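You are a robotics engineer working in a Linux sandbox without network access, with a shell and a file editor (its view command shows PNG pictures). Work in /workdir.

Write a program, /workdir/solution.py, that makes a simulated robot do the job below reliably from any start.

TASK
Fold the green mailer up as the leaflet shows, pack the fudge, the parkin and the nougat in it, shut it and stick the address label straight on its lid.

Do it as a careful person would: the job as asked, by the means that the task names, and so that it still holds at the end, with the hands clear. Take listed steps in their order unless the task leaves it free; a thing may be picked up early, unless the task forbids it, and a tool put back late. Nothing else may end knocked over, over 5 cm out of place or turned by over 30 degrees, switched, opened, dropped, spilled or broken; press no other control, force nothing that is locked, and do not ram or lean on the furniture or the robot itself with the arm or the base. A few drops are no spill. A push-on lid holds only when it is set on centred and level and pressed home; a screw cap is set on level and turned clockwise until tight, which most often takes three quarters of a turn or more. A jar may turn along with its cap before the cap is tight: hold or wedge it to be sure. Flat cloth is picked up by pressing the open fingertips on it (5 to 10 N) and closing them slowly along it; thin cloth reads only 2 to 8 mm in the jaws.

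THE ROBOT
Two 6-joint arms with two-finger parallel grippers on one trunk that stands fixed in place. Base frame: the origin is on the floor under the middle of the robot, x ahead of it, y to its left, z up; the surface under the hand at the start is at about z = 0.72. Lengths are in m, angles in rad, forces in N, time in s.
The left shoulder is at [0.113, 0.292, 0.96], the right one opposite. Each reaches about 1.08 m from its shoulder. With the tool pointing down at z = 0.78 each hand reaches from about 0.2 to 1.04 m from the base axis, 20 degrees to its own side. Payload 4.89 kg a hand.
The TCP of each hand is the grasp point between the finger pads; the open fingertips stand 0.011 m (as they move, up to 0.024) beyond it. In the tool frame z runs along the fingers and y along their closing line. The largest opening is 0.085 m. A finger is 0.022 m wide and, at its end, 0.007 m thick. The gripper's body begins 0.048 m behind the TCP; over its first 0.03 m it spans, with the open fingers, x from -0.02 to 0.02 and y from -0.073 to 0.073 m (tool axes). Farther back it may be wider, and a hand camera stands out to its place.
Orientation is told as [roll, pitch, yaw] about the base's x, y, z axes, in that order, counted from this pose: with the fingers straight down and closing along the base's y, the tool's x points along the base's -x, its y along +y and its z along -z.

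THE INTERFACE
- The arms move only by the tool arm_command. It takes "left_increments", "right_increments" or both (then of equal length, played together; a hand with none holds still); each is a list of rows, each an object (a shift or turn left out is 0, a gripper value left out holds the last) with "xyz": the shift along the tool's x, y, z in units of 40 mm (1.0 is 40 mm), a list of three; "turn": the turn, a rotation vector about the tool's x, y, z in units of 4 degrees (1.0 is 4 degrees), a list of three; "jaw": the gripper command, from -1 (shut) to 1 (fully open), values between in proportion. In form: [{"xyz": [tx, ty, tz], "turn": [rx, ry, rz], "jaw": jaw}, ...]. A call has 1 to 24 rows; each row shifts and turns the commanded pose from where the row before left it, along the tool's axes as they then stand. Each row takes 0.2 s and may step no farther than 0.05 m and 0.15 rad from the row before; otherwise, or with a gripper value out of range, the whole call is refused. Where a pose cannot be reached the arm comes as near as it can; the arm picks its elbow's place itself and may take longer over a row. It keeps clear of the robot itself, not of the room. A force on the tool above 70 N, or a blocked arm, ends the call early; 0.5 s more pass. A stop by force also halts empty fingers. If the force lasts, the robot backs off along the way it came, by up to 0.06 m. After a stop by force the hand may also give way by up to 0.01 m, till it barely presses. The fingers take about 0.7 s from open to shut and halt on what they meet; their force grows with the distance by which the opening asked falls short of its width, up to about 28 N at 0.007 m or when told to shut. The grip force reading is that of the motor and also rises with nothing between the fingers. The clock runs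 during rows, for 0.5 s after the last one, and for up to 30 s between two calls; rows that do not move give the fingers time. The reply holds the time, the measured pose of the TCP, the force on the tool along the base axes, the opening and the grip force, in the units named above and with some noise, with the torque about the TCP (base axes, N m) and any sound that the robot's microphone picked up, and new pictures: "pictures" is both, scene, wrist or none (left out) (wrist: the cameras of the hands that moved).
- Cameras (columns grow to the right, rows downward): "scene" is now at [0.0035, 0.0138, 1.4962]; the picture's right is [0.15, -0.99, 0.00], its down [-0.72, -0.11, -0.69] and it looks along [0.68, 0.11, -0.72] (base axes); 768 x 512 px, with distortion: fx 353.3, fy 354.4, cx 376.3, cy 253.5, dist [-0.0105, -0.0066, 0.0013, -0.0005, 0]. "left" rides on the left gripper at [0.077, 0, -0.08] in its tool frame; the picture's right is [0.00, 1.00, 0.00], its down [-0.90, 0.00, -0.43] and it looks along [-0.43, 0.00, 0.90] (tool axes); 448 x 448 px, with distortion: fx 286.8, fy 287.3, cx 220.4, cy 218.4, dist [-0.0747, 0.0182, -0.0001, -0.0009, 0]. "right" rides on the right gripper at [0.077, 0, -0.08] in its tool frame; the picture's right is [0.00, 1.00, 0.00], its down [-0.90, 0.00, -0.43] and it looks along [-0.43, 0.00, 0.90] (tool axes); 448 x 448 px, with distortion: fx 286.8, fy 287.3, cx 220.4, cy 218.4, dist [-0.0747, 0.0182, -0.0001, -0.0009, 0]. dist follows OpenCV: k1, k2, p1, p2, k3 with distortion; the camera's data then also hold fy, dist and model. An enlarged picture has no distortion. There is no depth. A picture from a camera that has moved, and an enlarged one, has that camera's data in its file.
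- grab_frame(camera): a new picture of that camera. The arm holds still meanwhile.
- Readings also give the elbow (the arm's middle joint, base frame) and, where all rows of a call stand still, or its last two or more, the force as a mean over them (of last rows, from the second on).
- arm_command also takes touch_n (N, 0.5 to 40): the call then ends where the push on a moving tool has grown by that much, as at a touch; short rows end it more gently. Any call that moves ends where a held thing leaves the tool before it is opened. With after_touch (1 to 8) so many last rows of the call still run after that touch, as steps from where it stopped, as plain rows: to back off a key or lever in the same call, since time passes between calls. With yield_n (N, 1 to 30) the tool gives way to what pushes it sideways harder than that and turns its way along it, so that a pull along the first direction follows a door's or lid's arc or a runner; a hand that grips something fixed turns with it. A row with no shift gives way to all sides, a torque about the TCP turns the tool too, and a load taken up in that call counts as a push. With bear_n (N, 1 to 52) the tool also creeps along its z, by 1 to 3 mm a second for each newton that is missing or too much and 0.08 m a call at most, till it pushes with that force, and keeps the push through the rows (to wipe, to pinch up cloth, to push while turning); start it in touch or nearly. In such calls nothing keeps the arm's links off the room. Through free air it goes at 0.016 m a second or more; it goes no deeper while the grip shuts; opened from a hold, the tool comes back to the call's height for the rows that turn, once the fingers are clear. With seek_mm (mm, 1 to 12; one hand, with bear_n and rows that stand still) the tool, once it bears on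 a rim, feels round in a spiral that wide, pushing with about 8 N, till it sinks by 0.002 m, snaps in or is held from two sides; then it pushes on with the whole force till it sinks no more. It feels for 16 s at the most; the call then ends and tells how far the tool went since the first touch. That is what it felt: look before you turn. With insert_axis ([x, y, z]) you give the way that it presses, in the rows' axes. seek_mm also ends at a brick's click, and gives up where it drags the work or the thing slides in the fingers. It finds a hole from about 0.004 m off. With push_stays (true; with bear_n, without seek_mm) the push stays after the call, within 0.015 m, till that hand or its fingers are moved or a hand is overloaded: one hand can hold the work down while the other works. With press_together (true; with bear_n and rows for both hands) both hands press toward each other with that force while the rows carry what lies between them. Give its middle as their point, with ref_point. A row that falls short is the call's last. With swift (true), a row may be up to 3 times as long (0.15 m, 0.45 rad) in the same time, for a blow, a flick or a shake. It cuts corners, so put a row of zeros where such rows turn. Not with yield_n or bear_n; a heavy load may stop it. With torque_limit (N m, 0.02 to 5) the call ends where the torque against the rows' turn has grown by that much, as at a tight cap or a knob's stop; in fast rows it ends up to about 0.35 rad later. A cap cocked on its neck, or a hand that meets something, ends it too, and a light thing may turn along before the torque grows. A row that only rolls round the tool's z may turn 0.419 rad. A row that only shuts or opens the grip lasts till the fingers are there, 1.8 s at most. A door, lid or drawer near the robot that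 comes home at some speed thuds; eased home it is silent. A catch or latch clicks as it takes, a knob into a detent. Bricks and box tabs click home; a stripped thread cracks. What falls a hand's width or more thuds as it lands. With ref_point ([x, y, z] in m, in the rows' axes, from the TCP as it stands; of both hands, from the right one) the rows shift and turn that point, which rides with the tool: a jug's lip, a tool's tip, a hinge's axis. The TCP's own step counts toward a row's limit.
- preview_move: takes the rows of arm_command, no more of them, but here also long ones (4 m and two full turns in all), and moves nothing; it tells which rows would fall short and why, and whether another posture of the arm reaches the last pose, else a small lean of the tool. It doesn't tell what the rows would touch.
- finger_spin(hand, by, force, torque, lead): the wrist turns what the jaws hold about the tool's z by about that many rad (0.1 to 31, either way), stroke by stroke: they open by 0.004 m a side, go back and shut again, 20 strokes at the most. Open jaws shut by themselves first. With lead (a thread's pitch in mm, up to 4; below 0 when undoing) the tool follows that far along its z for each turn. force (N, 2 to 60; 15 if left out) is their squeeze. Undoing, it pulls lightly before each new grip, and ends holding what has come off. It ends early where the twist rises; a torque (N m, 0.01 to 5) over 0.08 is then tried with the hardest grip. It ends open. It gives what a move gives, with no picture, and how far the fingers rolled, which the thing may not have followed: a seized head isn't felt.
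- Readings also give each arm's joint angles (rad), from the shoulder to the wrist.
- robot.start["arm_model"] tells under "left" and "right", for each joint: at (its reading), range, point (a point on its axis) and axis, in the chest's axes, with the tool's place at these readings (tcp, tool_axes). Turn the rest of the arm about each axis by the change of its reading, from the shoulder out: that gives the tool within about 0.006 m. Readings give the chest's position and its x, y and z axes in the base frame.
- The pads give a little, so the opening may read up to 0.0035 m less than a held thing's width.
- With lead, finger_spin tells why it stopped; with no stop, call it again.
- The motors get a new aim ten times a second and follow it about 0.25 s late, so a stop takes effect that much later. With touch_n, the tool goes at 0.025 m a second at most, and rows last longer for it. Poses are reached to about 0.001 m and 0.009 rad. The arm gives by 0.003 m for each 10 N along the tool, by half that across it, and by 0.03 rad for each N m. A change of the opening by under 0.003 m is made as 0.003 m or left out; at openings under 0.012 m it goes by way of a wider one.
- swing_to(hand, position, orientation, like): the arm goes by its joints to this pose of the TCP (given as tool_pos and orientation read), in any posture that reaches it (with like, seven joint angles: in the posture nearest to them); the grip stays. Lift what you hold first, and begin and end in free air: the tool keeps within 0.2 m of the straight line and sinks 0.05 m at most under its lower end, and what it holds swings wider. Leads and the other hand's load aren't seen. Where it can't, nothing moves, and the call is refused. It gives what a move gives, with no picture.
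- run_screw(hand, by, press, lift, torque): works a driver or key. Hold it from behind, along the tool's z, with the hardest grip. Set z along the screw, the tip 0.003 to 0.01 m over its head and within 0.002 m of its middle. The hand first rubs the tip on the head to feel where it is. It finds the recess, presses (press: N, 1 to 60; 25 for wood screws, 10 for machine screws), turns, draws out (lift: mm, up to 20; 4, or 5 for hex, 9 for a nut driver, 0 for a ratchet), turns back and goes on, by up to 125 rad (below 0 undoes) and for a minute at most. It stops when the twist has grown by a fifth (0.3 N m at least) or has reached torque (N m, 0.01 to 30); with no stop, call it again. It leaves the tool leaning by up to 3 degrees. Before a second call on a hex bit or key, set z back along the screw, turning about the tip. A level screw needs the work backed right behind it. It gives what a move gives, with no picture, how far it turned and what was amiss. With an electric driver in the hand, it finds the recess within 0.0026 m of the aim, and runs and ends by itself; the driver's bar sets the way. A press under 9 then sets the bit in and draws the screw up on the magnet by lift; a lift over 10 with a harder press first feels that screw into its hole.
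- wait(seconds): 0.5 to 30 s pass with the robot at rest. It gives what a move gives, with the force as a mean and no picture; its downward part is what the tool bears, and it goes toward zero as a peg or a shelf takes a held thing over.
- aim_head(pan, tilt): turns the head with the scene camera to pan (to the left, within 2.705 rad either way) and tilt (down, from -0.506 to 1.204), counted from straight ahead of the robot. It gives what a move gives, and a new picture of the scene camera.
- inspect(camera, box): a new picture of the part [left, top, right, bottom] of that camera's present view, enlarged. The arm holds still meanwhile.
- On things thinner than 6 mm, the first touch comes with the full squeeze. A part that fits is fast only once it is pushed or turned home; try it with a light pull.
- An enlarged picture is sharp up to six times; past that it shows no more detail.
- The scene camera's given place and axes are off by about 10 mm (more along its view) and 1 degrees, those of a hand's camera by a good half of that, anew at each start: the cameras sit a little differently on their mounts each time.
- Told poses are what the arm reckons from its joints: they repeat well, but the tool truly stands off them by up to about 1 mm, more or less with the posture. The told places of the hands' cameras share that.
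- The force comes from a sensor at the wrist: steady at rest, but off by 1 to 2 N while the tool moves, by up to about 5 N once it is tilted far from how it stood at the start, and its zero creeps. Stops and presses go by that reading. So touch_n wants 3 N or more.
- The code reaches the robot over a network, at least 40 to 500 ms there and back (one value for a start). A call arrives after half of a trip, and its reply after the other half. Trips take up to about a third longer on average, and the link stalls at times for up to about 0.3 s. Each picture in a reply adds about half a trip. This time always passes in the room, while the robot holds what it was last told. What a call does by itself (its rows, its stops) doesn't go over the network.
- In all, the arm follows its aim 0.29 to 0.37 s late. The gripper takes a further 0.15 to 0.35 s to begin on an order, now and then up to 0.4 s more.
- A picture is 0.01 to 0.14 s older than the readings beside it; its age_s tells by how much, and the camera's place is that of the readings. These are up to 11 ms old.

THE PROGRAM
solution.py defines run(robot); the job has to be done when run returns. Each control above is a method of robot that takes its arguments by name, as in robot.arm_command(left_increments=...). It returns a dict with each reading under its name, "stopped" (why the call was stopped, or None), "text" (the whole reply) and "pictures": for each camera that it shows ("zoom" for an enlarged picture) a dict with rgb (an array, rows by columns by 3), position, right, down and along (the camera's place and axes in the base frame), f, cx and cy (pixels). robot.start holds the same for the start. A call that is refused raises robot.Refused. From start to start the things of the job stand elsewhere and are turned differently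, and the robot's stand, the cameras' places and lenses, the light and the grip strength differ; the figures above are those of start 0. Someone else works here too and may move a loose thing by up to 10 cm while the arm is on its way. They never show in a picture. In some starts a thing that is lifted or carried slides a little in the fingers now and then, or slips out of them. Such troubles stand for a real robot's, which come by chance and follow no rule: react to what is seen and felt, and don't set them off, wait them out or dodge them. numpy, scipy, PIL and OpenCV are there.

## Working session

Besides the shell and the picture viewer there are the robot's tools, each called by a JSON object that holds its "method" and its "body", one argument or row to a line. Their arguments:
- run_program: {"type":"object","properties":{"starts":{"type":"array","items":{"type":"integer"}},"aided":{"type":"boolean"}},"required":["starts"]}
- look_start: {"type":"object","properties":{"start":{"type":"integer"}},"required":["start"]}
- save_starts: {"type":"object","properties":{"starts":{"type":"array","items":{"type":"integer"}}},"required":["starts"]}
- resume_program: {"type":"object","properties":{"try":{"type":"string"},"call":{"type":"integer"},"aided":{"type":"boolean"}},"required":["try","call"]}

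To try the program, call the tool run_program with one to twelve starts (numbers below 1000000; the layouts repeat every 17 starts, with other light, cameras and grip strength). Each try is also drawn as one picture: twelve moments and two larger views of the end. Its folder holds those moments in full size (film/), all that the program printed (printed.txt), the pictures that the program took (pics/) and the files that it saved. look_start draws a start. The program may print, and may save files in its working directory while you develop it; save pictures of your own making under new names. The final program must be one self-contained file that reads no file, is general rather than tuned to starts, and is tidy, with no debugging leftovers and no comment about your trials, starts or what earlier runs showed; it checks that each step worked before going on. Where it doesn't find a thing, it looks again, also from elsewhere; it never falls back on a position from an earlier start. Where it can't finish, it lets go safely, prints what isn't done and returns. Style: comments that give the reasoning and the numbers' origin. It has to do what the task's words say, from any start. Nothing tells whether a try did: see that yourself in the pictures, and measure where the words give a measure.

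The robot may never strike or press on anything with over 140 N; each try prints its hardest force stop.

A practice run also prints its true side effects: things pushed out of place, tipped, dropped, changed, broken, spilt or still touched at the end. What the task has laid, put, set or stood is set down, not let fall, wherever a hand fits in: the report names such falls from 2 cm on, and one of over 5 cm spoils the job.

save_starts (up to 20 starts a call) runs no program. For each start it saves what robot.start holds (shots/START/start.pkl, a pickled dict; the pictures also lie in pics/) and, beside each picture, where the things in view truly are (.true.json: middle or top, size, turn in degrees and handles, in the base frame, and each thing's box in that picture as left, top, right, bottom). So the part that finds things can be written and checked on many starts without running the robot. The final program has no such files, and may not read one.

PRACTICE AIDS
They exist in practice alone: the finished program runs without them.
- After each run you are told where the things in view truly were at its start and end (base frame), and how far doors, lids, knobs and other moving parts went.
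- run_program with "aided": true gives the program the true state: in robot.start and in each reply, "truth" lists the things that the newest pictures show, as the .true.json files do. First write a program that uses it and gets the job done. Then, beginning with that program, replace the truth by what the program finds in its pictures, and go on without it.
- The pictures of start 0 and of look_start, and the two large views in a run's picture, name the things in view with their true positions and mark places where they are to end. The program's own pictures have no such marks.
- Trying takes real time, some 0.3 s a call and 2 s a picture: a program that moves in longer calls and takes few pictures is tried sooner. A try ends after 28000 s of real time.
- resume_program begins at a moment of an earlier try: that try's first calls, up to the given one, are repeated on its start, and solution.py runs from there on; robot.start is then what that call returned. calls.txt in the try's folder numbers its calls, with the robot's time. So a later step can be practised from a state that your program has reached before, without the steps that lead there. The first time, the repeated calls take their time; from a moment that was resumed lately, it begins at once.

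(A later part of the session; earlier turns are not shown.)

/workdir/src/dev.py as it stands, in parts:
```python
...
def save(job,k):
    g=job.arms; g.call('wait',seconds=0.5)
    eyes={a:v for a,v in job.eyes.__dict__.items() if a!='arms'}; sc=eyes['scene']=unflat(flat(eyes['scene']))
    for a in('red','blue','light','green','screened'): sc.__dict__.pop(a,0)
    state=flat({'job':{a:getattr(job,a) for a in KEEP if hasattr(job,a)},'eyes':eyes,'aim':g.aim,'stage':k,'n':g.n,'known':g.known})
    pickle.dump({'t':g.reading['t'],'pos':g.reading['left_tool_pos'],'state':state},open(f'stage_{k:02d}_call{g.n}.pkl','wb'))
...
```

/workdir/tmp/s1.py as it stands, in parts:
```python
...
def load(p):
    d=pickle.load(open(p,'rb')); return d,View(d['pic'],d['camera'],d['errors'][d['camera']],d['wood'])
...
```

```bash
cd /workdir; cp solution.py tmp/sol_dev_backup.py; cat > solution.py <<'E'
import numpy as np
def run(robot):
    out=open('log.txt','w')
    def show(r): print(round(r['t'],2),np.round(r['right_wrist_force'],1),np.round(np.array(r['right_tool_pos'])*1000,1),r['stopped'],file=out,flush=True)
    show(robot.start)
    for k in range(60):
        show(robot.grab_frame(camera='left') if k%20>2 else robot.arm_command(left_increments=[{'xyz':[0,0,0.1*(-1)**k]}]*2))
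E
```

```text
(no output)
```

{"method": "resume_program", "body": {
  "try": "055_start28",
  "call": 113,
  "aided": true
}}

```text
start 28: the program crashed; ended at 234 s after 4 calls; force stops 0; side effects: tuck box is still touched; picture: runs/056_start28/film.png
truly, at the start (base frame, m): green mailer middle [0.473, 0.053, 0.721], turned -151.0 degrees; fudge middle [0.538, 0.366, 0.728], turned 111.0 degrees; green mailer inside top [0.475, 0.049, 0.723], turned -151.0 degrees; parkin middle [0.814, 0.197, 0.728], turned 99.0 degrees; nougat middle [0.702, 0.399, 0.728], turned 104.0 degrees; address label middle [0.745, -0.392, 0.795], turned -62.0 degrees; green mailer lid middle [0.57, -0.121, 0.721], turned to -0.0 degrees (shut 90.0, open 0.0); green mailer tuck flap middle [0.617, -0.204, 0.721], turned to -0.0 degrees (shut 90.0, open 0.0); green mailer left lid wing middle [0.674, -0.063, 0.721], turned to 0.0 degrees (shut 90.0, open 0.0); green mailer back wall middle [0.522, -0.035, 0.721], turned to -0.0 degrees (shut 90.0, open 0.0); green mailer right lid wing middle [0.466, -0.18, 0.721], turned to 0.0 degrees (shut 90.0, open 0.0); green mailer left back ear middle [0.633, 0.029, 0.721], turned to 0.0 degrees (shut 90.0, open 0.0); green mailer right back ear middle [0.409, -0.097, 0.721], turned to 0.0 degrees (shut 90.0, open 0.0); green mailer left outer wall middle [0.595, 0.121, 0.721], turned to 0.0 degrees (shut 90.0, open 0.0); green mailer right outer wall middle [0.35, -0.016, 0.721], turned to 0.0 degrees (shut 90.0, open 0.0); green mailer left wall top middle [0.63, 0.141, 0.721], turned to 0.0 degrees (shut 90.0, open 0.0)
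truly, at the end (base frame, m): green mailer middle [0.479, 0.001, 0.721], turned -90.0 degrees; fudge middle [0.538, 0.366, 0.728], turned 111.0 degrees; green mailer inside top [0.483, 0.001, 0.723], turned -90.0 degrees; parkin middle [0.769, 0.271, 0.728], turned 143.0 degrees; nougat middle [0.702, 0.399, 0.728], turned 104.0 degrees; address label middle [0.745, -0.392, 0.795], turned -62.0 degrees; green mailer front wall middle [0.41, 0.001, 0.758], turned to 83.4 degrees (shut 90.0, open 0.0); green mailer back wall middle [0.549, 0.0, 0.758], turned to 80.0 degrees (shut 90.0, open 0.0); green mailer right outer wall middle [0.478, -0.139, 0.721], turned to 0.0 degrees (shut 90.0, open 0.0); green mailer right front ear middle [0.41, -0.128, 0.756], turned to -0.9 degrees (shut 90.0, open 0.0); green mailer right back ear middle [0.549, -0.128, 0.756], turned to -0.7 degrees (shut 90.0, open 0.0); green mailer right wall top middle [0.478, -0.179, 0.722], turned to 0.0 degrees (shut 90.0, open 0.0); green mailer lid middle [0.565, 0.0, 0.855], turned to 1.3 degrees (shut 90.0, open 0.0); green mailer right inner wall middle [0.478, -0.219, 0.722], turned to -0.0 degrees (shut 90.0, open 0.0); green mailer left front ear middle [0.411, 0.13, 0.756], turned to -0.9 degrees (shut 90.0, open 0.0); green mailer left outer wall middle [0.479, 0.141, 0.721], turned to -0.0 degrees (shut 90.0, open 0.0)
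truly, parts that move: green mailer lid turns from 90 (shut) to 0 (open) degrees: -0 at the start, -0 to 11.7 on the way, 1.3 at the end; green mailer tuck flap turns from 90 (shut) to 0 (open) degrees: -0 at the start, -0 to 4.6 on the way, 1.1 at the end; green mailer left lid wing turns from 90 (shut) to 0 (open) degrees: 0 at the start, 0 to 0 on the way, 0 at the end; green mailer back wall turns from 90 (shut) to 0 (open) degrees: -0 at the start, -0 to 140.5 on the way, 80 at the end; green mailer right lid wing turns from 90 (shut) to 0 (open) degrees: 0 at the start, 0 to 0 on the way, 0 at the end; green mailer left back ear turns from 90 (shut) to 0 (open) degrees: 0 at the start, -9.3 to 1.1 on the way, -0.7 at the end; green mailer right back ear turns from 90 (shut) to 0 (open) degrees: 0 at the start, -0.7 to 0 on the way, -0.7 at the end; green mailer left outer wall turns from 90 (shut) to 0 (open) degrees: 0 at the start, -0.1 to 1.3 on the way, -0 at the end
Traceback (most recent call last):
  File "solution.py", line 7, in run
    show(robot.grab_frame(camera='left') if k%20>2 else robot.arm_command(left_increments=[{'xyz':[0,0,0.1*(-1)**k]}]*2))
    ~~~~^^^^^^^^^^^^^^^^^^^^^^^^^^^^^^^^^^^^^^^^^^^^^^^^^^^^^^^^^^^^^^^^^^^^^^^^^^^^^^^^^^^^^^^^^^^^^^^^^^^^^^^^^^^^^^^^^
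  File "solution.py", line 4, in show
    def show(r): print(round(r['t'],2),np.round(r['right_wrist_force'],1),np.round(np.array(r['right_tool_pos'])*1000,1),r['stopped'],file=out,flush=True)
                             ~^^^^^
KeyError: 't'
```

```bash
cd /workdir; cat runs/056_start28/log.txt; cat > solution.py <<'E'
import numpy as np
def run(robot):
    out=open('log.txt','w')
    def show(r): print(round(r['t'],2),np.round(r['right_wrist_force'],1),np.round(np.array(r['right_tool_pos'])*1000,1),r['stopped'],file=out,flush=True)
    for k in range(50):
        show(robot.arm_command(left_increments=[{'xyz':[0,0,0.1*(-1)**k]}]*(1+k%3)))
E
```

```text
229.4 [-6.2 -3.2 30.7] [476.5 -46.5 747.3] None
230.7 [-6.3 -3.2 30.8] [476.5 -46.5 747.3] None
231.9 [-6.5 -3.1 30.8] [476.5 -46.5 747.3] None
233.2 [-6.5 -3.4 31. ] [476.5 -46.5 747.3] None
```

{"method": "resume_program", "body": {
  "try": "055_start28",
  "call": 113
}}

```text
start 28: the program ran to its end; ended at 292 s after 50 calls; force stops 0; side effects: tuck box is still touched; picture: runs/057_start28/film.png
truly, at the start (base frame, m): green mailer middle [0.473, 0.053, 0.721], turned -151.0 degrees; fudge middle [0.538, 0.366, 0.728], turned 111.0 degrees; green mailer inside top [0.475, 0.049, 0.723], turned -151.0 degrees; parkin middle [0.814, 0.197, 0.728], turned 99.0 degrees; nougat middle [0.702, 0.399, 0.728], turned 104.0 degrees; address label middle [0.745, -0.392, 0.795], turned -62.0 degrees; green mailer lid middle [0.57, -0.121, 0.721], turned to -0.0 degrees (shut 90.0, open 0.0); green mailer tuck flap middle [0.617, -0.204, 0.721], turned to -0.0 degrees (shut 90.0, open 0.0); green mailer left lid wing middle [0.674, -0.063, 0.721], turned to 0.0 degrees (shut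 90.0, open 0.0); green mailer back wall middle [0.522, -0.035, 0.721], turned to -0.0 degrees (shut 90.0, open 0.0); green mailer right lid wing middle [0.466, -0.18, 0.721], turned to 0.0 degrees (shut 90.0, open 0.0); green mailer left back ear middle [0.633, 0.029, 0.721], turned to 0.0 degrees (shut 90.0, open 0.0); green mailer right back ear middle [0.409, -0.097, 0.721], turned to 0.0 degrees (shut 90.0, open 0.0); green mailer left outer wall middle [0.595, 0.121, 0.721], turned to 0.0 degrees (shut 90.0, open 0.0); green mailer right outer wall middle [0.35, -0.016, 0.721], turned to 0.0 degrees (shut 90.0, open 0.0); green mailer left wall top middle [0.63, 0.141, 0.721], turned to 0.0 degrees (shut 90.0, open 0.0)
truly, at the end (base frame, m): green mailer middle [0.479, 0.001, 0.721], turned -90.0 degrees; fudge middle [0.538, 0.366, 0.728], turned 111.0 degrees; green mailer inside top [0.483, 0.001, 0.723], turned -90.0 degrees; parkin middle [0.769, 0.271, 0.728], turned 143.0 degrees; nougat middle [0.702, 0.399, 0.728], turned 104.0 degrees; address label middle [0.745, -0.392, 0.795], turned -62.0 degrees; green mailer front wall middle [0.411, 0.001, 0.758], turned to 83.4 degrees (shut 90.0, open 0.0); green mailer back wall middle [0.55, 0.001, 0.758], turned to 80.0 degrees (shut 90.0, open 0.0); green mailer right outer wall middle [0.479, -0.139, 0.721], turned to 0.0 degrees (shut 90.0, open 0.0); green mailer right front ear middle [0.411, -0.128, 0.756], turned to -0.9 degrees (shut 90.0, open 0.0); green mailer right back ear middle [0.55, -0.128, 0.756], turned to -0.7 degrees (shut 90.0, open 0.0); green mailer right wall top middle [0.479, -0.179, 0.722], turned to 0.0 degrees (shut 90.0, open 0.0); green mailer lid middle [0.565, 0.001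, 0.855], turned to 1.3 degrees (shut 90.0, open 0.0); green mailer right inner wall middle [0.479, -0.218, 0.722], turned to -0.0 degrees (shut 90.0, open 0.0); green mailer left front ear middle [0.411, 0.13, 0.756], turned to -0.9 degrees (shut 90.0, open 0.0); green mailer left outer wall middle [0.479, 0.141, 0.721], turned to -0.0 degrees (shut 90.0, open 0.0)
truly, parts that move: green mailer lid turns from 90 (shut) to 0 (open) degrees: -0 at the start, -0 to 1.3 on the way, 1.3 at the end; green mailer tuck flap turns from 90 (shut) to 0 (open) degrees: -0 at the start, -0 to -0 on the way, -0 at the end; green mailer left lid wing turns from 90 (shut) to 0 (open) degrees: 0 at the start, 0 to 0 on the way, 0 at the end; green mailer back wall turns from 90 (shut) to 0 (open) degrees: -0 at the start, -0 to 80 on the way, 80 at the end; green mailer right lid wing turns from 90 (shut) to 0 (open) degrees: 0 at the start, 0 to 0 on the way, 0 at the end; green mailer left back ear turns from 90 (shut) to 0 (open) degrees: 0 at the start, 0 to 0 on the way, 0 at the end; green mailer right back ear turns from 90 (shut) to 0 (open) degrees: 0 at the start, -0.7 to 0 on the way, -0.7 at the end; green mailer left outer wall turns from 90 (shut) to 0 (open) degrees: 0 at the start, 0 to 0 on the way, -0 at the end
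```

```bash
cd /workdir; cat runs/057_start28/log.txt
```

```text
230.5 [-6.3 -3.  30.4] [476.5 -46.5 747.3] None
231.8 [-6.5 -3.  30.7] [476.5 -46.5 747.3] None
233.2 [-6.4 -3.3 30.9] [476.5 -46.5 747.3] None
234.2 [-6.6 -3.3 30.6] [476.5 -46.5 747.3] None
235.4 [-6.1 -3.  30.9] [476.5 -46.5 747.3] None
237.0 [-6.5 -3.  30.8] [476.6 -46.5 747.3] None
238.0 [-6.4 -3.1 30.9] [476.6 -46.5 747.3] None
239.2 [-6.4 -3.1 30.5] [476.6 -46.5 747.3] None
240.6 [-6.2 -3.1 30.8] [476.6 -46.5 747.3] None
241.7 [-6.2 -2.8 30.5] [476.6 -46.5 747.3] None
242.9 [-6.2 -3.1 30.7] [476.6 -46.5 747.3] None
244.3 [-5.9 -2.7 30.1] [476.7 -46.5 747.3] None
245.3 [-5.6 -3.  30.7] [476.7 -46.5 747.3] None
246.5 [-5.6 -2.6 30.4] [476.7 -46.4 747.3] None
247.9 [-5.8 -3.  30.6] [476.7 -46.4 747.3] None
249.0 [-6.  -2.7 30.2] [476.7 -46.4 747.3] None
250.2 [-5.7 -2.6 30.7] [476.7 -46.4 747.3] None
251.8 [-5.7 -2.7 30.3] [476.8 -46.4 747.3] None
252.8 [-6.2 -3.3 30.8] [476.8 -46.4 747.3] None
254.2 [-5.5 -2.8 30.3] [476.8 -46.4 747.3] None
255.6 [-6.  -2.6 30.5] [476.8 -46.4 747.3] None
256.6 [-5.7 -2.9 29.8] [476.8 -46.4 747.3] None
257.8 [-5.4 -2.8 30.9] [476.8 -46.4 747.3] None
259.2 [-5.4 -2.9 29.9] [476.8 -46.4 747.3] None
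260.2 [-5.4 -2.6 30.2] [476.9 -46.4 747.3] None
262.4 [-5.6 -2.8 30.4] [476.9 -46.4 747.3] None
263.9 [-5.5 -3.  30.7] [476.9 -46.4 747.3] None
264.9 [-5.3 -2.9 30.5] [476.9 -46.4 747.3] None
266.1 [-5.2 -2.8 30. ] [476.9 -46.4 747.3] None
267.5 [-5.2 -2.7 30. ] [476.9 -46.4 747.3] None
268.5 [-5.2 -2.7 30.6] [476.9 -46.4 747.3] None
269.8 [-5.2 -2.8 30.5] [477.  -46.4 747.3] None
271.2 [-5.1 -2.5 30.2] [477.  -46.4 747.3] None
272.2 [-5.  -2.4 30.3] [477.  -46.4 747.3] None
273.4 [-5.4 -2.7 30.5] [477.  -46.3 747.3] None
275.0 [-4.8 -2.6 29.5] [477.  -46.3 747.3] None
276.0 [-4.9 -3.  30.5] [477.  -46.3 747.3] None
277.2 [-4.9 -2.4 30.1] [477.  -46.3 747.3] None
278.7 [-5.  -2.5 30.2] [477.1 -46.4 747.3] None
279.7 [-4.8 -2.5 30. ] [477.1 -46.4 747.3] None
280.9 [-4.8 -2.4 30.1] [477.1 -46.4 747.3] None
282.3 [-4.8 -2.6 30. ] [477.1 -46.4 747.3] None
283.3 [-4.6 -2.6 30.2] [477.1 -46.4 747.3] None
284.6 [-4.7 -2.4 30.3] [477.1 -46.4 747.3] None
286.0 [-4.8 -2.3 30.4] [477.1 -46.4 747.3] None
287.0 [-4.6 -2.7 30.1] [477.1 -46.4 747.3] None
288.2 [-4.4 -2.2 30. ] [477.2 -46.4 747.3] None
289.6 [-4.7 -2.5 29.9] [477.2 -46.4 747.3] None
290.6 [-4.5 -2.4 29.8] [477.2 -46.4 747.3] None
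291.9 [-4.8 -2.5 29.6] [477.2 -46.4 747.3] None
```

```bash
cd /workdir; cp tmp/sol_dev_backup.py solution.py; grep -c 'mailer has been moved' runs/05[0-5]_*/log.txt runs/04[89]_*/log.txt 2>/dev/null | grep -v ':0'; grep -h '^!! Missed' runs/05[0-5]_*/log.txt runs/04[89]_*/log.txt | sort | uniq -c; ls runs | tail -70 | tr '\n' ' '; ls runs/055_start19/film; python3 -c "
from PIL import Image
print(Image.open('runs/055_start19/film.png').size)"
```

```text
runs/051_start18/log.txt:4
runs/052_start27/log.txt:2
      9 !! Missed: it did not come off
      1 !! Missed: it had to be drawn nearer
      9 !! Missed: it had to be drawn out
      2 !! Missed: it is no longer there
      6 !! Missed: it slipped from the fingers
      1 !! Missed: the fingers did not find the card's edge
      3 !! Missed: the fingers did not find the table
      5 !! Missed: the grip did not take
      3 !! Missed: the mailer has been moved
021_start0 022_start0 023_start0 024_start0 025_start0 026_start0 027_start0 028_start0 029_start0 030_start0 031_start0 032_start0 033_start0 034_start0 035_start0 036_start0 037_start0 038_start0 039_start0 040_start16 041_start16 042_start0 043_start16 044_start16 045_start0 046_start0 047_start0 049_start18 049_start22 049_start23 050_start18 050_start22 050_start23 051_start17 051_start18 051_start22 051_start23 051_start27 051_start30 052_start17 052_start19 052_start20 052_start21 052_start22 052_start23 052_start27 052_start28 052_start29 052_start30 052_start31 052_start33 053_start23 053_start29 054_start1 054_start7 054_start9 055_start18 055_start19 055_start21 055_start22 055_start24 055_start25 055_start26 055_start27 055_start28 055_start29 055_start31 055_start32 056_start28 057_start28 00_0s.png
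01_36s.png
02_61s.png
03_105s.png
04_149s.png
05_265s.png
06_379s.png
07_525s.png
08_596s.png
09_689s.png
10_810s.png
11_994s.png
(1280, 1000)
```

View /workdir/runs/055_start19/film.png

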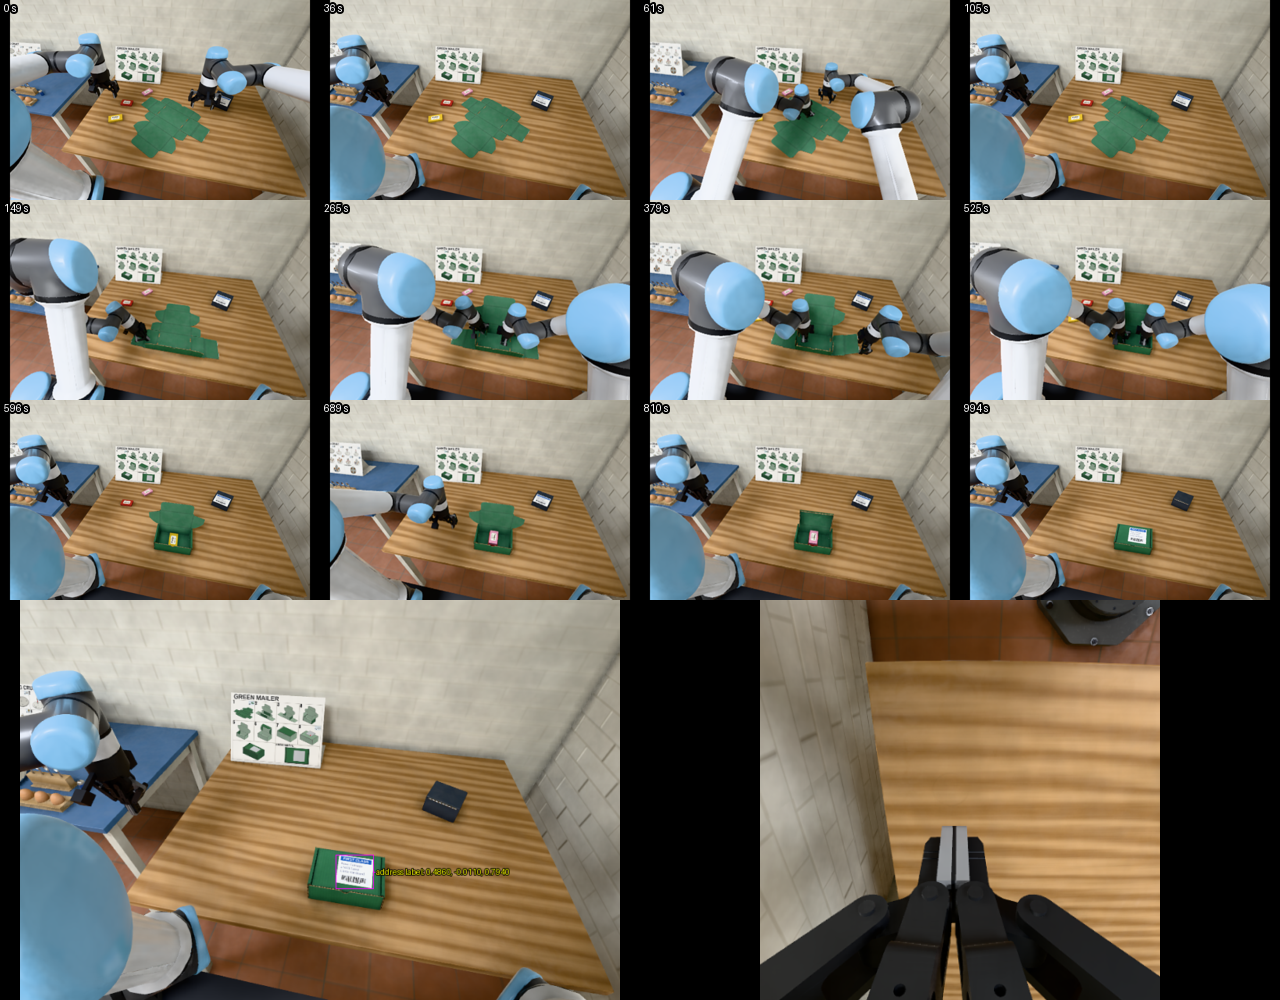

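```bash
cd /workdir; python3 -c "
from PIL import Image
ims=[]
for s in (19,21,26,31):
    im=Image.open(f'runs/055_start{s}/film.png').crop((20,600,620,1000)); ims.append(im)
o=Image.new('RGB',(1400,900))
import numpy as np
for i,im in enumerate(ims):
    a=np.array(im.convert('RGB')).astype(int); m=(a[...,0]>200)&(a[...,2]>200)&(a[...,1]<110); y,x=np.nonzero(m); cx,cy=(int(x.mean()),int(y.mean())) if len(x) else (300,280)
    o.paste(im.crop((cx-70,cy-45,cx+70,cy+45)).resize((700,450),Image.LANCZOS),(700*(i%2),450*(i//2)))
o.save('tmp/a.png')"
```

```text
(no output)
```

View /workdir/tmp/a.png

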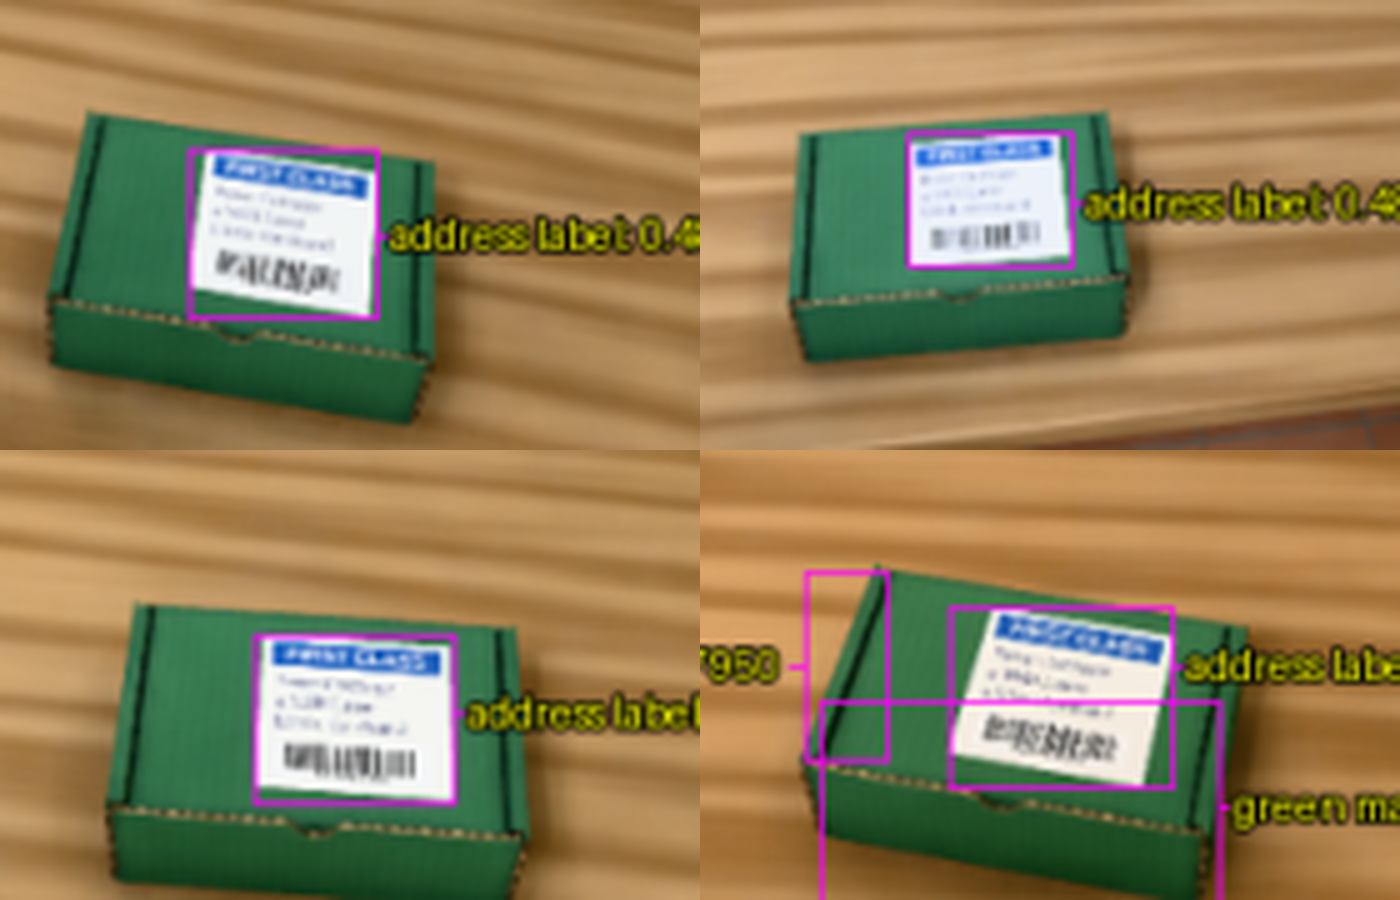

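```bash
cd /workdir; for r in 051_start18 052_start27; do echo == $r; grep -n -A14 'Missed: the mailer has been moved' runs/$r/log.txt | grep '!!\|\*\*\|=====' | cut -c1-260; done; cat > tmp/moved.py <<'E'
import pickle,glob,sys,numpy as np,re
# things whose true place changed between two snaps
for d in sorted(glob.glob(f'runs/{sys.argv[1]}_*')):
    last={}; out=[]
    for p in sorted(glob.glob(d+'/snaps/*.pkl')):
        T=pickle.load(open(p,'rb'))['truth']; n=p.split('/')[-1][:-4]
        for k in ('mailer','fudge','parkin','nougat','address label'):
            if k in T:
                c=np.array(T[k]['centre'])*1000
                if k in last and np.linalg.norm(c-last[k][0])>25 and not (k!='mailer' and abs(c[0]-490)<60 and abs(c[1]-40)<90): out.append(f'{k} {np.linalg.norm(c-last[k][0]):.0f} [{last[k][1][:3]}->{n[:28]}]')
                last[k]=(c,n)
    print(d[5:],'; '.join(out))
E
python3 tmp/moved.py 055
```

```text
== 051_start18
252:!! Missed: the mailer has been moved
253-!! check: Missed the mailer has been moved
255-** [246] carry: 
262-** [253] see: (np.float32(0.82), (('[443.7  -5.4 720. ] -67.4', 'true-found [-0.7  0.4  1. ] -0.6 tilt 0'), {'f': 90, 'b': 89, 'l': 2, 'lfe': 90, 'lbe': 90, 'rfe': 90, 'rbe': 90, 'ro': 87, 'rt': 17, 'ri': 94, 'lo': 88, 'lt': 17, 'li': 97}, ''))
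263-** [255] find_sweet: ('fudge', 'scene', ('[474.7 205.6 720. ] 181.0', 'true-found [-0.7  0.4  8. ] -0.0 tilt 0'))
265-** [257] find_sweet: ('fudge', 'left', ('[475.8 205.2 720. ] 180.7', 'true-found [-1.8  0.8  8. ] 0.3 tilt 0'))
276:!! Missed: the mailer has been moved
277-!! check: Missed the mailer has been moved
279-** [265] carry: 
287-** [272] see: (np.float32(0.78), (('[408.3 -24.6 720. ] -43.9', 'true-found [-2.3 -0.4  1. ] -0.1 tilt 0'), {'f': 89, 'b': 90, 'l': 2, 'lfe': 90, 'lbe': 90, 'rfe': 90, 'rbe': 90, 'ro': 87, 'rt': 17, 'ri': 94, 'lo': 88, 'lt': 17, 'li': 97}, ''))
== 052_start27
256:!! Missed: the mailer has been moved
257-!! check: Missed the mailer has been moved
261-** [278] see: (np.float32(0.7), (('[487.3  10.6 720. ] -91.7', 'true-found [ 2.7 -0.6  1. ] 0.7 tilt 0'), {'f': 90, 'b': 90, 'l': 5, 'lfe': 86, 'lbe': 86, 'rfe': 90, 'rbe': 90, 'ro': 90, 'rt': 82, 'ri': 98}, ''))
263-** [280] check: ('[489.2  10.2 720. ] -91.1', 'true-found [ 2.8 -0.2  1. ] 0.1 tilt 0')
268-** [285] check: ('[489.   10.6 720. ] -91.1', 'true-found [ 3.  -0.6  1. ] 0.1 tilt 0')
055_start18 mailer 256 [054->062_zoom-picture-see_scene]; fudge 54 [245->252_zoom-picture-see_scene]; fudge 425 [256->262_zoom-picture-check_scene]; fudge 68 [262->264_grab-slid-pack_left]; parkin 496 [277->283_zoom-picture-check_scene]; parkin 68 [283->285_grab-slid-pack_left]; nougat 300 [298->304_zoom-picture-check_scene]; nougat 68 [304->306_grab-slid-pack_left]
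055_start19 mailer 206 [054->062_zoom-picture-see_scene]; fudge 138 [226->235_zoom-picture-see_scene]; fudge 43 [239->245_zoom-picture-check_scene]; fudge 68 [245->247_grab-slid-pack_left]; parkin 67 [260->268_zoom-picture-see_scene]; parkin 256 [272->278_zoom-picture-check_scene]; parkin 67 [278->280_grab-slid-pack_left]; nougat 397 [293->299_zoom-picture-check_scene]; nougat 67 [299->301_grab-slid-pack_left]
055_start21 mailer 204 [054->062_zoom-picture-see_scene]; fudge 111 [067->078_grab-overviews-find_swee]; parkin 119 [083->091_grab-overviews-find_swee]; parkin 116 [094->102_grab-overviews-find_swee]; nougat 319 [108->120_grab-overviews-find_swee]; fudge 222 [282->288_zoom-picture-check_scene]; fudge 68 [288->290_grab-slid-pack_left]; parkin 344 [303->309_zoom-picture-check_scene]; parkin 68 [309->311_grab-slid-pack_left]; nougat 125 [324->330_zoom-picture-check_scene]; nougat 68 [330->332_grab-slid-pack_left]
055_start22 fudge 227 [026->038_zoom-picture-see_scene]; mailer 88 [045->051_zoom-picture-see_scene]; mailer 77 [060->066_zoom-picture-see_scene]; nougat 39 [060->066_zoom-picture-see_scene]; nougat 170 [078->089_zoom-picture-see_scene]; mailer 199 [129->137_zoom-picture-see_scene]; fudge 116 [301->307_zoom-picture-check_scene]; fudge 67 [307->309_grab-slid-pack_left]; parkin 297 [322->328_zoom-picture-check_scene]; parkin 67 [328->330_grab-slid-pack_left]; nougat 247 [343->349_zoom-picture-check_scene]; nougat 67 [349->351_grab-slid-pack_left]
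055_start24 mailer 225 [054->062_zoom-picture-see_scene]; fudge 72 [067->078_grab-overviews-find_swee]; nougat 310 [086->097_grab-overviews-find_swee]; fudge 269 [262->268_zoom-picture-check_scene]; fudge 68 [268->270_grab-slid-pack_left]; parkin 393 [283->289_zoom-picture-check_scene]; parkin 68 [289->291_grab-slid-pack_left]; nougat 153 [304->310_zoom-picture-check_scene]; nougat 68 [310->312_grab-slid-pack_left]
055_start25 mailer 211 [054->062_zoom-picture-see_scene]; parkin 307 [069->080_grab-overviews-find_swee]; fudge 84 [247->253_zoom-picture-check_scene]; fudge 50 [253->258_zoom-picture-see_scene]; fudge 49 [262->268_zoom-picture-check_scene]; fudge 68 [268->270_grab-slid-pack_left]; parkin 218 [283->289_zoom-picture-check_scene]; parkin 68 [289->291_grab-slid-pack_left]; nougat 248 [304->310_zoom-picture-check_scene]; nougat 67 [310->312_grab-slid-pack_left]
055_start26 mailer 261 [054->062_zoom-picture-see_scene]; fudge 216 [227->233_zoom-picture-check_scene]; fudge 67 [233->235_grab-slid-pack_left]; parkin 346 [248->254_zoom-picture-check_scene]; parkin 67 [254->256_grab-slid-pack_left]; nougat 92 [269->277_zoom-picture-see_scene]; nougat 466 [281->287_zoom-picture-check_scene]; nougat 68 [287->289_grab-slid-pack_left]
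055_start27 mailer 32 [025->033_zoom-picture-see_scene]; fudge 113 [025->033_zoom-picture-see_scene]; fudge 239 [045->056_zoom-picture-see_scene]; mailer 241 [094->102_zoom-picture-see_scene]; parkin 119 [108->116_grab-overviews-find_swee]; parkin 240 [120->131_grab-overviews-find_swee]; fudge 286 [301->307_zoom-picture-check_scene]; fudge 68 [307->309_grab-slid-pack_left]; parkin 152 [322->328_zoom-picture-check_scene]; parkin 68 [328->330_grab-slid-pack_left]; nougat 420 [343->349_zoom-picture-check_scene]; nougat 68 [349->351_grab-slid-pack_left]
055_start28 mailer 52 [054->061_zoom-picture-see_scene]; parkin 87 [068->077_grab-overviews-find_swee]; mailer 29 [113->124_zoom-picture-see_scene]; fudge 129 [259->265_zoom-picture-check_scene]; fudge 68 [265->267_grab-slid-pack_left]; parkin 247 [280->286_zoom-picture-check_scene]; parkin 67 [286->288_grab-slid-pack_left]; nougat 237 [301->307_zoom-picture-check_scene]; nougat 67 [307->309_grab-slid-pack_left]
055_start29 fudge 102 [026->037_zoom-picture-see_scene]; mailer 147 [075->083_zoom-picture-see_scene]; fudge 133 [246->252_zoom-picture-check_scene]; fudge 68 [252->254_grab-slid-pack_left]; parkin 242 [267->273_zoom-picture-check_scene]; parkin 68 [273->275_grab-slid-pack_left]; nougat 356 [288->294_zoom-picture-check_scene]; nougat 68 [294->296_grab-slid-pack_left]
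055_start31 fudge 114 [026->037_zoom-picture-see_scene]; mailer 139 [078->085_zoom-picture-see_scene]; fudge 150 [252->258_zoom-picture-check_scene]; fudge 67 [258->260_grab-slid-pack_left]; parkin 276 [273->279_zoom-picture-check_scene]; parkin 68 [279->281_grab-slid-pack_left]; nougat 242 [294->300_zoom-picture-check_scene]; nougat 67 [300->302_grab-slid-pack_left]
055_start32 fudge 78 [026->037_zoom-picture-see_scene]; mailer 200 [075->083_zoom-picture-see_scene]; fudge 123 [249->255_zoom-picture-check_scene]; fudge 67 [255->257_grab-slid-pack_left]; parkin 184 [270->276_zoom-picture-check_scene]; parkin 68 [276->278_grab-slid-pack_left]; nougat 161 [291->297_zoom-picture-check_scene]; nougat 67 [297->299_grab-slid-pack_left]
```

```bash
cd /workdir; cat src/vision.py
```

```text
# ---------------------------------------------------------------------------
# Pictures
# ---------------------------------------------------------------------------

class View:
    """One picture without distortion, its camera's place, and its colours.

    Colours are told as log(R/G) and log(B/G) less those of the table's wood in the
    same picture, which cancels the light and the camera's cast.  On that scale white
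    lies at (-0.25, 0.45), the card at (-0.8, 0.2), the parkin at (0.9, 0.1), the nougat
    at (0.1, 0.55) and the fudge at (-0.1, -0.9)."""

    def __init__(self, picture, camera, error, wood=None):
        self.camera, self.error = camera, error
        self.told = 1000 * np.array(picture['position']), np.array([picture[k] for k in ('right', 'down', 'along')])
        self.focus, self.centre = picture['f'], vec(picture['cx'], picture['cy'])
        rgb = picture['rgb']
        if 'dist' in picture:
            lens, plain = (np.array([[self.focus, 0, picture['cx']], [0, fy, picture['cy']], [0, 0, 1]])
                           for fy in (picture['fy'], self.focus))
            rgb = cv2.undistort(rgb, lens, np.array(picture['dist']), None, plain)
        self.size = vec(*rgb.shape[1::-1])
        red, green, blue = cv2.split(np.log(cv2.GaussianBlur(rgb.astype(np.float32), (0, 0), 0.6) + 8))
        colours = np.dstack([red - green, blue - green, green])
        table = self.sample(colours, self.project(TABLE_GRID))
        table = table[(table[:, 0] - table[:, 1] > 0.4) & (table[:, 0] > 0.1) & (table[:, 2] > 4)]
        self.wood = np.median(table, axis=0) if len(table) > 60 or wood is None else wood
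        self.red, self.blue, self.light = cv2.split(colours - self.wood)
        # 0 on the wood, 1 on the card
        self.green = np.clip(np.minimum(-self.red / 0.7, (0.55 - self.blue) / 0.22), 0, 1)
        other = (self.green < 0.6) & ((self.blue > 0.3) | (self.light < -1.3))
        other = cv2.morphologyEx(other.astype(np.uint8), cv2.MORPH_OPEN, np.ones((7, 7), np.uint8))
        self.screened = cv2.dilate(other, np.ones((9, 9), np.uint8)).astype(np.float32)   # by an arm, say

    def place(self, error=None):
        """The camera's position and axes, put right by its error on the mount: a
        shift and a turn in its own axes."""
        error = self.error if error is None else error
        position, axes = self.told
        return position + error[:3] @ axes, turn(error[3:]) @ axes

    def project(self, points, error=None):
        position, axes = self.place(error)
        seen = (points - position) @ axes.T
        return self.centre + self.focus * seen[..., :2] / np.maximum(seen[..., 2:], 1)

    def on_level(self, pixels, z):
        position, axes = self.place()
        rays = np.c_[(pixels - self.centre) / self.focus, np.ones(len(pixels))] @ axes
        return position + rays * (z - position[2]) / np.minimum(rays[:, 2:], -1e-3)

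    def inside(self, pixels, margin=0):
        return ((pixels >= margin) & (pixels <= self.size - 1 - margin)).all(-1)

    @staticmethod
    def sample(image, pixels):
        flat = np.clip(pixels, -9, 9999).reshape(1, -1, 2).astype(np.float32)
        parts = [cv2.remap(image, flat[:, i:i + 30000], None, cv2.INTER_LINEAR) for i in range(0, flat.shape[1], 30000)]
        return np.concatenate(parts, 1).reshape(pixels.shape[:-1] + image.shape[2:])


# The part of the table that the hands reach.
TABLE_GRID = np.array([(x, y, TABLE) for x in range(350, 1000, 10) for y in range(-600, 600, 10)])


def _blank_map():
    """The number of the panel (from 1) at each mm of the flat blank."""
    image = np.zeros((700, 700), np.uint8)
    for number, (_, outline) in enumerate(PANELS.values(), 1):
        cv2.fillPoly(image, [np.int32(16 * (outline[:, :2] + 350))], number, shift=4)
    return image


BLANK_MAP = _blank_map()


def panel_at(points):
    column, row = np.moveaxis(np.clip(np.round(points[..., :2]) + 350, 0, 699).astype(int), -1, 0)
    return BLANK_MAP[row, column] - 1.


def _rim():
    """Points every 6 mm round each panel: the panel's number, the point, the way
    outward, and whether the card is cut there (or only creased)."""
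    found = []
    for number, (_, outline) in enumerate(PANELS.values()):
        for a, b in zip(outline, np.roll(outline, -1, 0)):
            count = int(np.linalg.norm(b - a) / 6)
            found += [(number, a + (i + 0.5) / count * (b - a), np.cross(unit(b - a), UP)) for i in range(count)]
    number, point, outward = map(np.array, zip(*found))
    return number, point, outward, panel_at(point + 1.4 * outward) < 0


RIM_PANEL, RIM, RIM_OUT, RIM_CUT = _rim()


def folded(folds, panel, points):
    """Where these points of the blank, on the panels so numbered, lie in the mailer."""
    rotations, shifts = map(np.array, zip(*panel_frames(folds).values()))
    return np.einsum('nij,nj->ni', rotations[panel], points) + shifts[panel]


def clearance(hand, pose, box, folds):
    """Room between an arm and what stands up of the mailer; negative if the pose can't be reached."""
    if not reaches(hand, pose):
        return -1e3
    rim, balls = folded(folds, RIM_PANEL, RIM), arm_balls(hand, pose)
    rim = box.to_world(rim[rim[:, 2] > 10])
    return (np.linalg.norm(rim[:, None] - balls[:, :3], axis=2) - balls[:, 3]).min(initial=1e3)


class Outline:
    """The points of the mailer's rim at which a picture should turn from green to
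    something else: its silhouette, and the cut edges, which show the brown core."""

    def __init__(self, view, box, folds):
        self.view = view
        rotations, shifts = map(np.array, zip(*panel_frames(folds).values()))
        eye = box.to_local(view.place()[0])

        def turned(vectors):
            return np.einsum('nij,nj->ni', rotations[RIM_PANEL], vectors)

        def hits(points):
            """How far toward each point its ray meets each panel; inf if it does not."""
            start = np.einsum('kij,ki->kj', rotations, eye - shifts)[:, None]
            ray = (points - eye) @ rotations
            part = -start[..., 2] / np.where(ray[..., 2], ray[..., 2], 1e-9)
            met = panel_at(start + part[..., None] * ray) == np.arange(len(PANELS))[:, None]
            return np.where(met & (part > 0), part, np.inf)

        normal, outward = rotations[RIM_PANEL, :, 2], turned(RIM_OUT)
        sight = eye - turned(RIM) - shifts[RIM_PANEL]
        distance = np.linalg.norm(sight, axis=1)
        sight /= distance[:, None]
        facing = (normal * sight).sum(1)
        flat = RIM + CARD / 2 * (np.outer(np.sign(facing), UP) + RIM_OUT * ~RIM_CUT[:, None] / 2)   # creases bulge
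        points = turned(flat) + shifts[RIM_PANEL]
        across = np.cross(np.cross(normal, outward), sight) * np.sign(facing)[:, None]
        across /= np.linalg.norm(across, axis=1, keepdims=True)
        hidden = hits(points - 2 * across).min(0) < 1 - (2 + 4 / np.maximum(abs(facing), 0.3)) / distance
        walled_in = ['ear' in name and folds.get(name.split()[0] + ' inner', 0) > 45 for name in PANELS]
        hidden |= np.array(walled_in)[RIM_PANEL]
        cut = RIM_CUT * CARD * (outward * sight).sum(1) * view.focus / distance > 1.5
        bare = np.isinf(hits(points + 2.5 * across).min(0)) & np.isinf(hits(points + 6 * across).min(0))
        pixels = view.project(box.to_world(points))
        keep = (~hidden & (cut | bare) & (abs(facing) > 0.08) & view.inside(pixels, 6)
                & (view.sample(view.screened, pixels) == 0))
        self.panel, self.flat, self.pixels = RIM_PANEL[keep], flat[keep], pixels[keep]
        normals = view.project(box.to_world(points + across))[keep] - self.pixels
        self.normals = normals / np.linalg.norm(normals, axis=1, keepdims=True)
        self.scale = view.focus / distance[keep]    # pixels to the mm

    def search(self, reach):
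        """Look up to reach mm across the outline for the steepest drop of green;
        keeps how many pixels off it lies and how clear it is (0 to 1)."""
        reach = max(2., reach * np.median(self.scale))
        offsets = np.arange(-reach - 1.5, reach + 1.6, 0.5)
        across = self.pixels[:, None] + offsets[:, None] * self.normals[:, None]
        along = self.normals[:, None, ::-1] * (1, -1)
        profile = np.mean([self.view.sample(self.view.green, across + k * along) for k in (-3, -1, 1, 3)], axis=0)
        drop = profile[:, :-4] - profile[:, 4:]
        best = np.argmax((drop * (1 - 0.5 * (offsets[2:-2] / (reach + 1)) ** 2))[:, 1:-1], axis=1) + 1
        before, peak, after = (drop[np.arange(len(best)), best + k] for k in (-1, 0, 1))
        self.off = offsets[best + 2] + np.clip(0.25 * (after - before) / np.maximum(2 * peak - before - after, 1e-3), -0.5, 0.5)
        self.clear = np.clip((peak - 0.08) / 0.2, 0, 1)
        return self

    def misfit(self, box, folds, error):
        """How many pixels the edges that were found lie off those of this state."""
        points = box.to_world(folded(folds, self.panel, self.flat))
        return ((self.view.project(points, error) - self.pixels) * self.normals).sum(1) - self.off

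    def matched(self, reach=3.):
        """For each point, how well (0 to 1) an edge is seen within reach of it."""
        if not len(self.panel):
            return np.zeros(0)
        self.search(reach)
        return self.clear * (abs(self.off) < np.maximum(1.9, reach * self.scale))

    def agreement(self, reach=3.):
        """The part of the outline that the picture bears out."""
        return self.matched(reach).sum() / max(len(self.panel), 30)


def fit_mailer(views, box, folds, free=(), reaches=(12, 8, 5, 3, 2, 2), apart=None):
    """Move the mailer's model, with the folds named in free, until its outline lies on
    the edges in the views; they are sought within each of the reaches (mm) in turn.
    With apart, where each view alone puts the mailer, the cameras' errors are fitted too."""
    cameras = sorted({view.camera for view in views}) if apart else []
    errors = {view.camera: view.error for view in views}
    first = np.concatenate([box.origin[:2], [box.yaw], [folds.get(name, 0) for name in free], np.zeros(6 * len(cameras))])
    # What is not seen stays near where it was thought to be; the cameras' figures are the robot's.
    spread = np.concatenate([(20, 20, 5), np.full(len(free), 3.)] + [(10, 10, 10, 1, 1, 1)] * len(cameras))

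    def state(values):
        found = dict(zip(cameras, values[3 + len(free):].reshape(-1, 6)))
        return (Frame(vec(*values[:2], TABLE), values[2]), {**folds, **dict(zip(free, values[3:]))}, {**errors, **found})

    def misfit(values):
        box, folds, errors = state(values)
        return np.concatenate([outline.misfit(box, folds, errors[outline.view.camera]) for outline in outlines])

    values = first
    for reach in reaches:
        box, folds, _ = state(values)
        outlines = [Outline(view, own, folds) for view, own in zip(views, apart or [box] * len(views))]
        outlines = [outline.search(reach) for outline in outlines if len(outline.panel)]
        if not outlines:
            break
        clear = np.concatenate([outline.clear for outline in outlines])
        tolerance = np.concatenate([np.maximum(0.6, (30 if apart else reach / 3) * outline.scale) for outline in outlines])
        now = misfit(values)
        slopes = np.array([misfit(values + 0.05 * row) - now for row in np.eye(len(values))]).T / 0.05
        step = np.zeros(len(values))
        for _ in range(4):      # Gauss-Newton with Cauchy weights
            weighted = slopes.T * clear / (1 + ((now + slopes @ step) / tolerance) ** 2)
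            step = -np.linalg.solve(weighted @ slopes + np.diag(spread ** -2.), weighted @ now + (values - first) / spread ** 2)
        values, apart = values + step, None
        for view in views:
            view.error = state(values)[2][view.camera]
    return state(values)[:2]


def silhouette(view, box, folds):
    """The pixels that the mailer covers, at a quarter of the picture's size."""
    canvas = np.zeros(view.green[::4, ::4].shape, np.uint8)
    for name, (rotation, shift) in panel_frames(folds).items():
        pixels = view.project(box.to_world(PANELS[name][1] @ rotation.T + shift))
        cv2.fillPoly(canvas, [np.int32(4 * np.clip(pixels, -4e3, 4e3))], 1, shift=4)
    return canvas > 0


def largest(mask):
    count, labels, stats, _ = cv2.connectedComponentsWithStats(mask.astype(np.uint8))
    return labels == (1 + np.argmax(stats[1:, cv2.CC_STAT_AREA]) if count > 1 else -1)


def pixels_of(mask):
    return np.argwhere(mask)[:, ::-1].astype(float)


def best_fold(view, box, folds, name):
    """The angle of this crease at which most edges are seen and fewest are missed."""
    def score(angle):
        return (Outline(view, box, {**folds, name: angle}).matched() - 0.5).sum() + 4 * (angle == folds[name])
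    return max([folds[name], *range(0, 115, 3)], key=score)


def coverage(view):
    """A function that tells how much green, less how much table, a state of the mailer covers."""
    gain = np.where(view.green > 0.5, 1, view.screened - 1)[::4, ::4]
    return lambda box, folds: gain[silhouette(view, box, folds)].sum()


def cover_mailer(view, folds, guesses):
    """Of the places near these guesses, that where the mailer covers the green best."""
    covered = coverage(view)

    def frame(values):
        return Frame(vec(*values[:2], TABLE), values[2])

    def cost(values):
        return -covered(frame(values), folds)
    simplex = np.vstack([np.zeros(3), np.diag((25, 25, 6))])
    fits = [optimize.minimize(cost, first, method='Nelder-Mead', options={'initial_simplex': first + simplex, 'xatol': 0.7, 'fatol': 99})
            for first in sorted((vec(*box.origin[:2], box.yaw) for box in guesses), key=cost)[:3]]
    return frame(min(fits, key=lambda fit: fit.fun).x)


def search_mailer(view, folds, yaws=range(-180, 180, 10)):
    """Where the mailer roughly stands: on the largest patch of green (the leaflet's
    drawings are smaller), turned so that it covers it best.  None if there is no green."""
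    patch = largest(ndimage.binary_closing(view.green > 0.5, iterations=2))[::4, ::4]
    if patch.sum() < 20:
        return None

    def middle(mask):
        return view.on_level(4 * pixels_of(mask), TABLE).mean(0) if mask.any() else spot

    def centred(yaw):
        box = Frame(spot, yaw)
        for _ in range(3):
            box = Frame(box.origin + 0.85 * (spot - middle(silhouette(view, box, folds))), yaw)
        return box
    spot = middle(patch)
    return cover_mailer(view, folds, map(centred, yaws))
```

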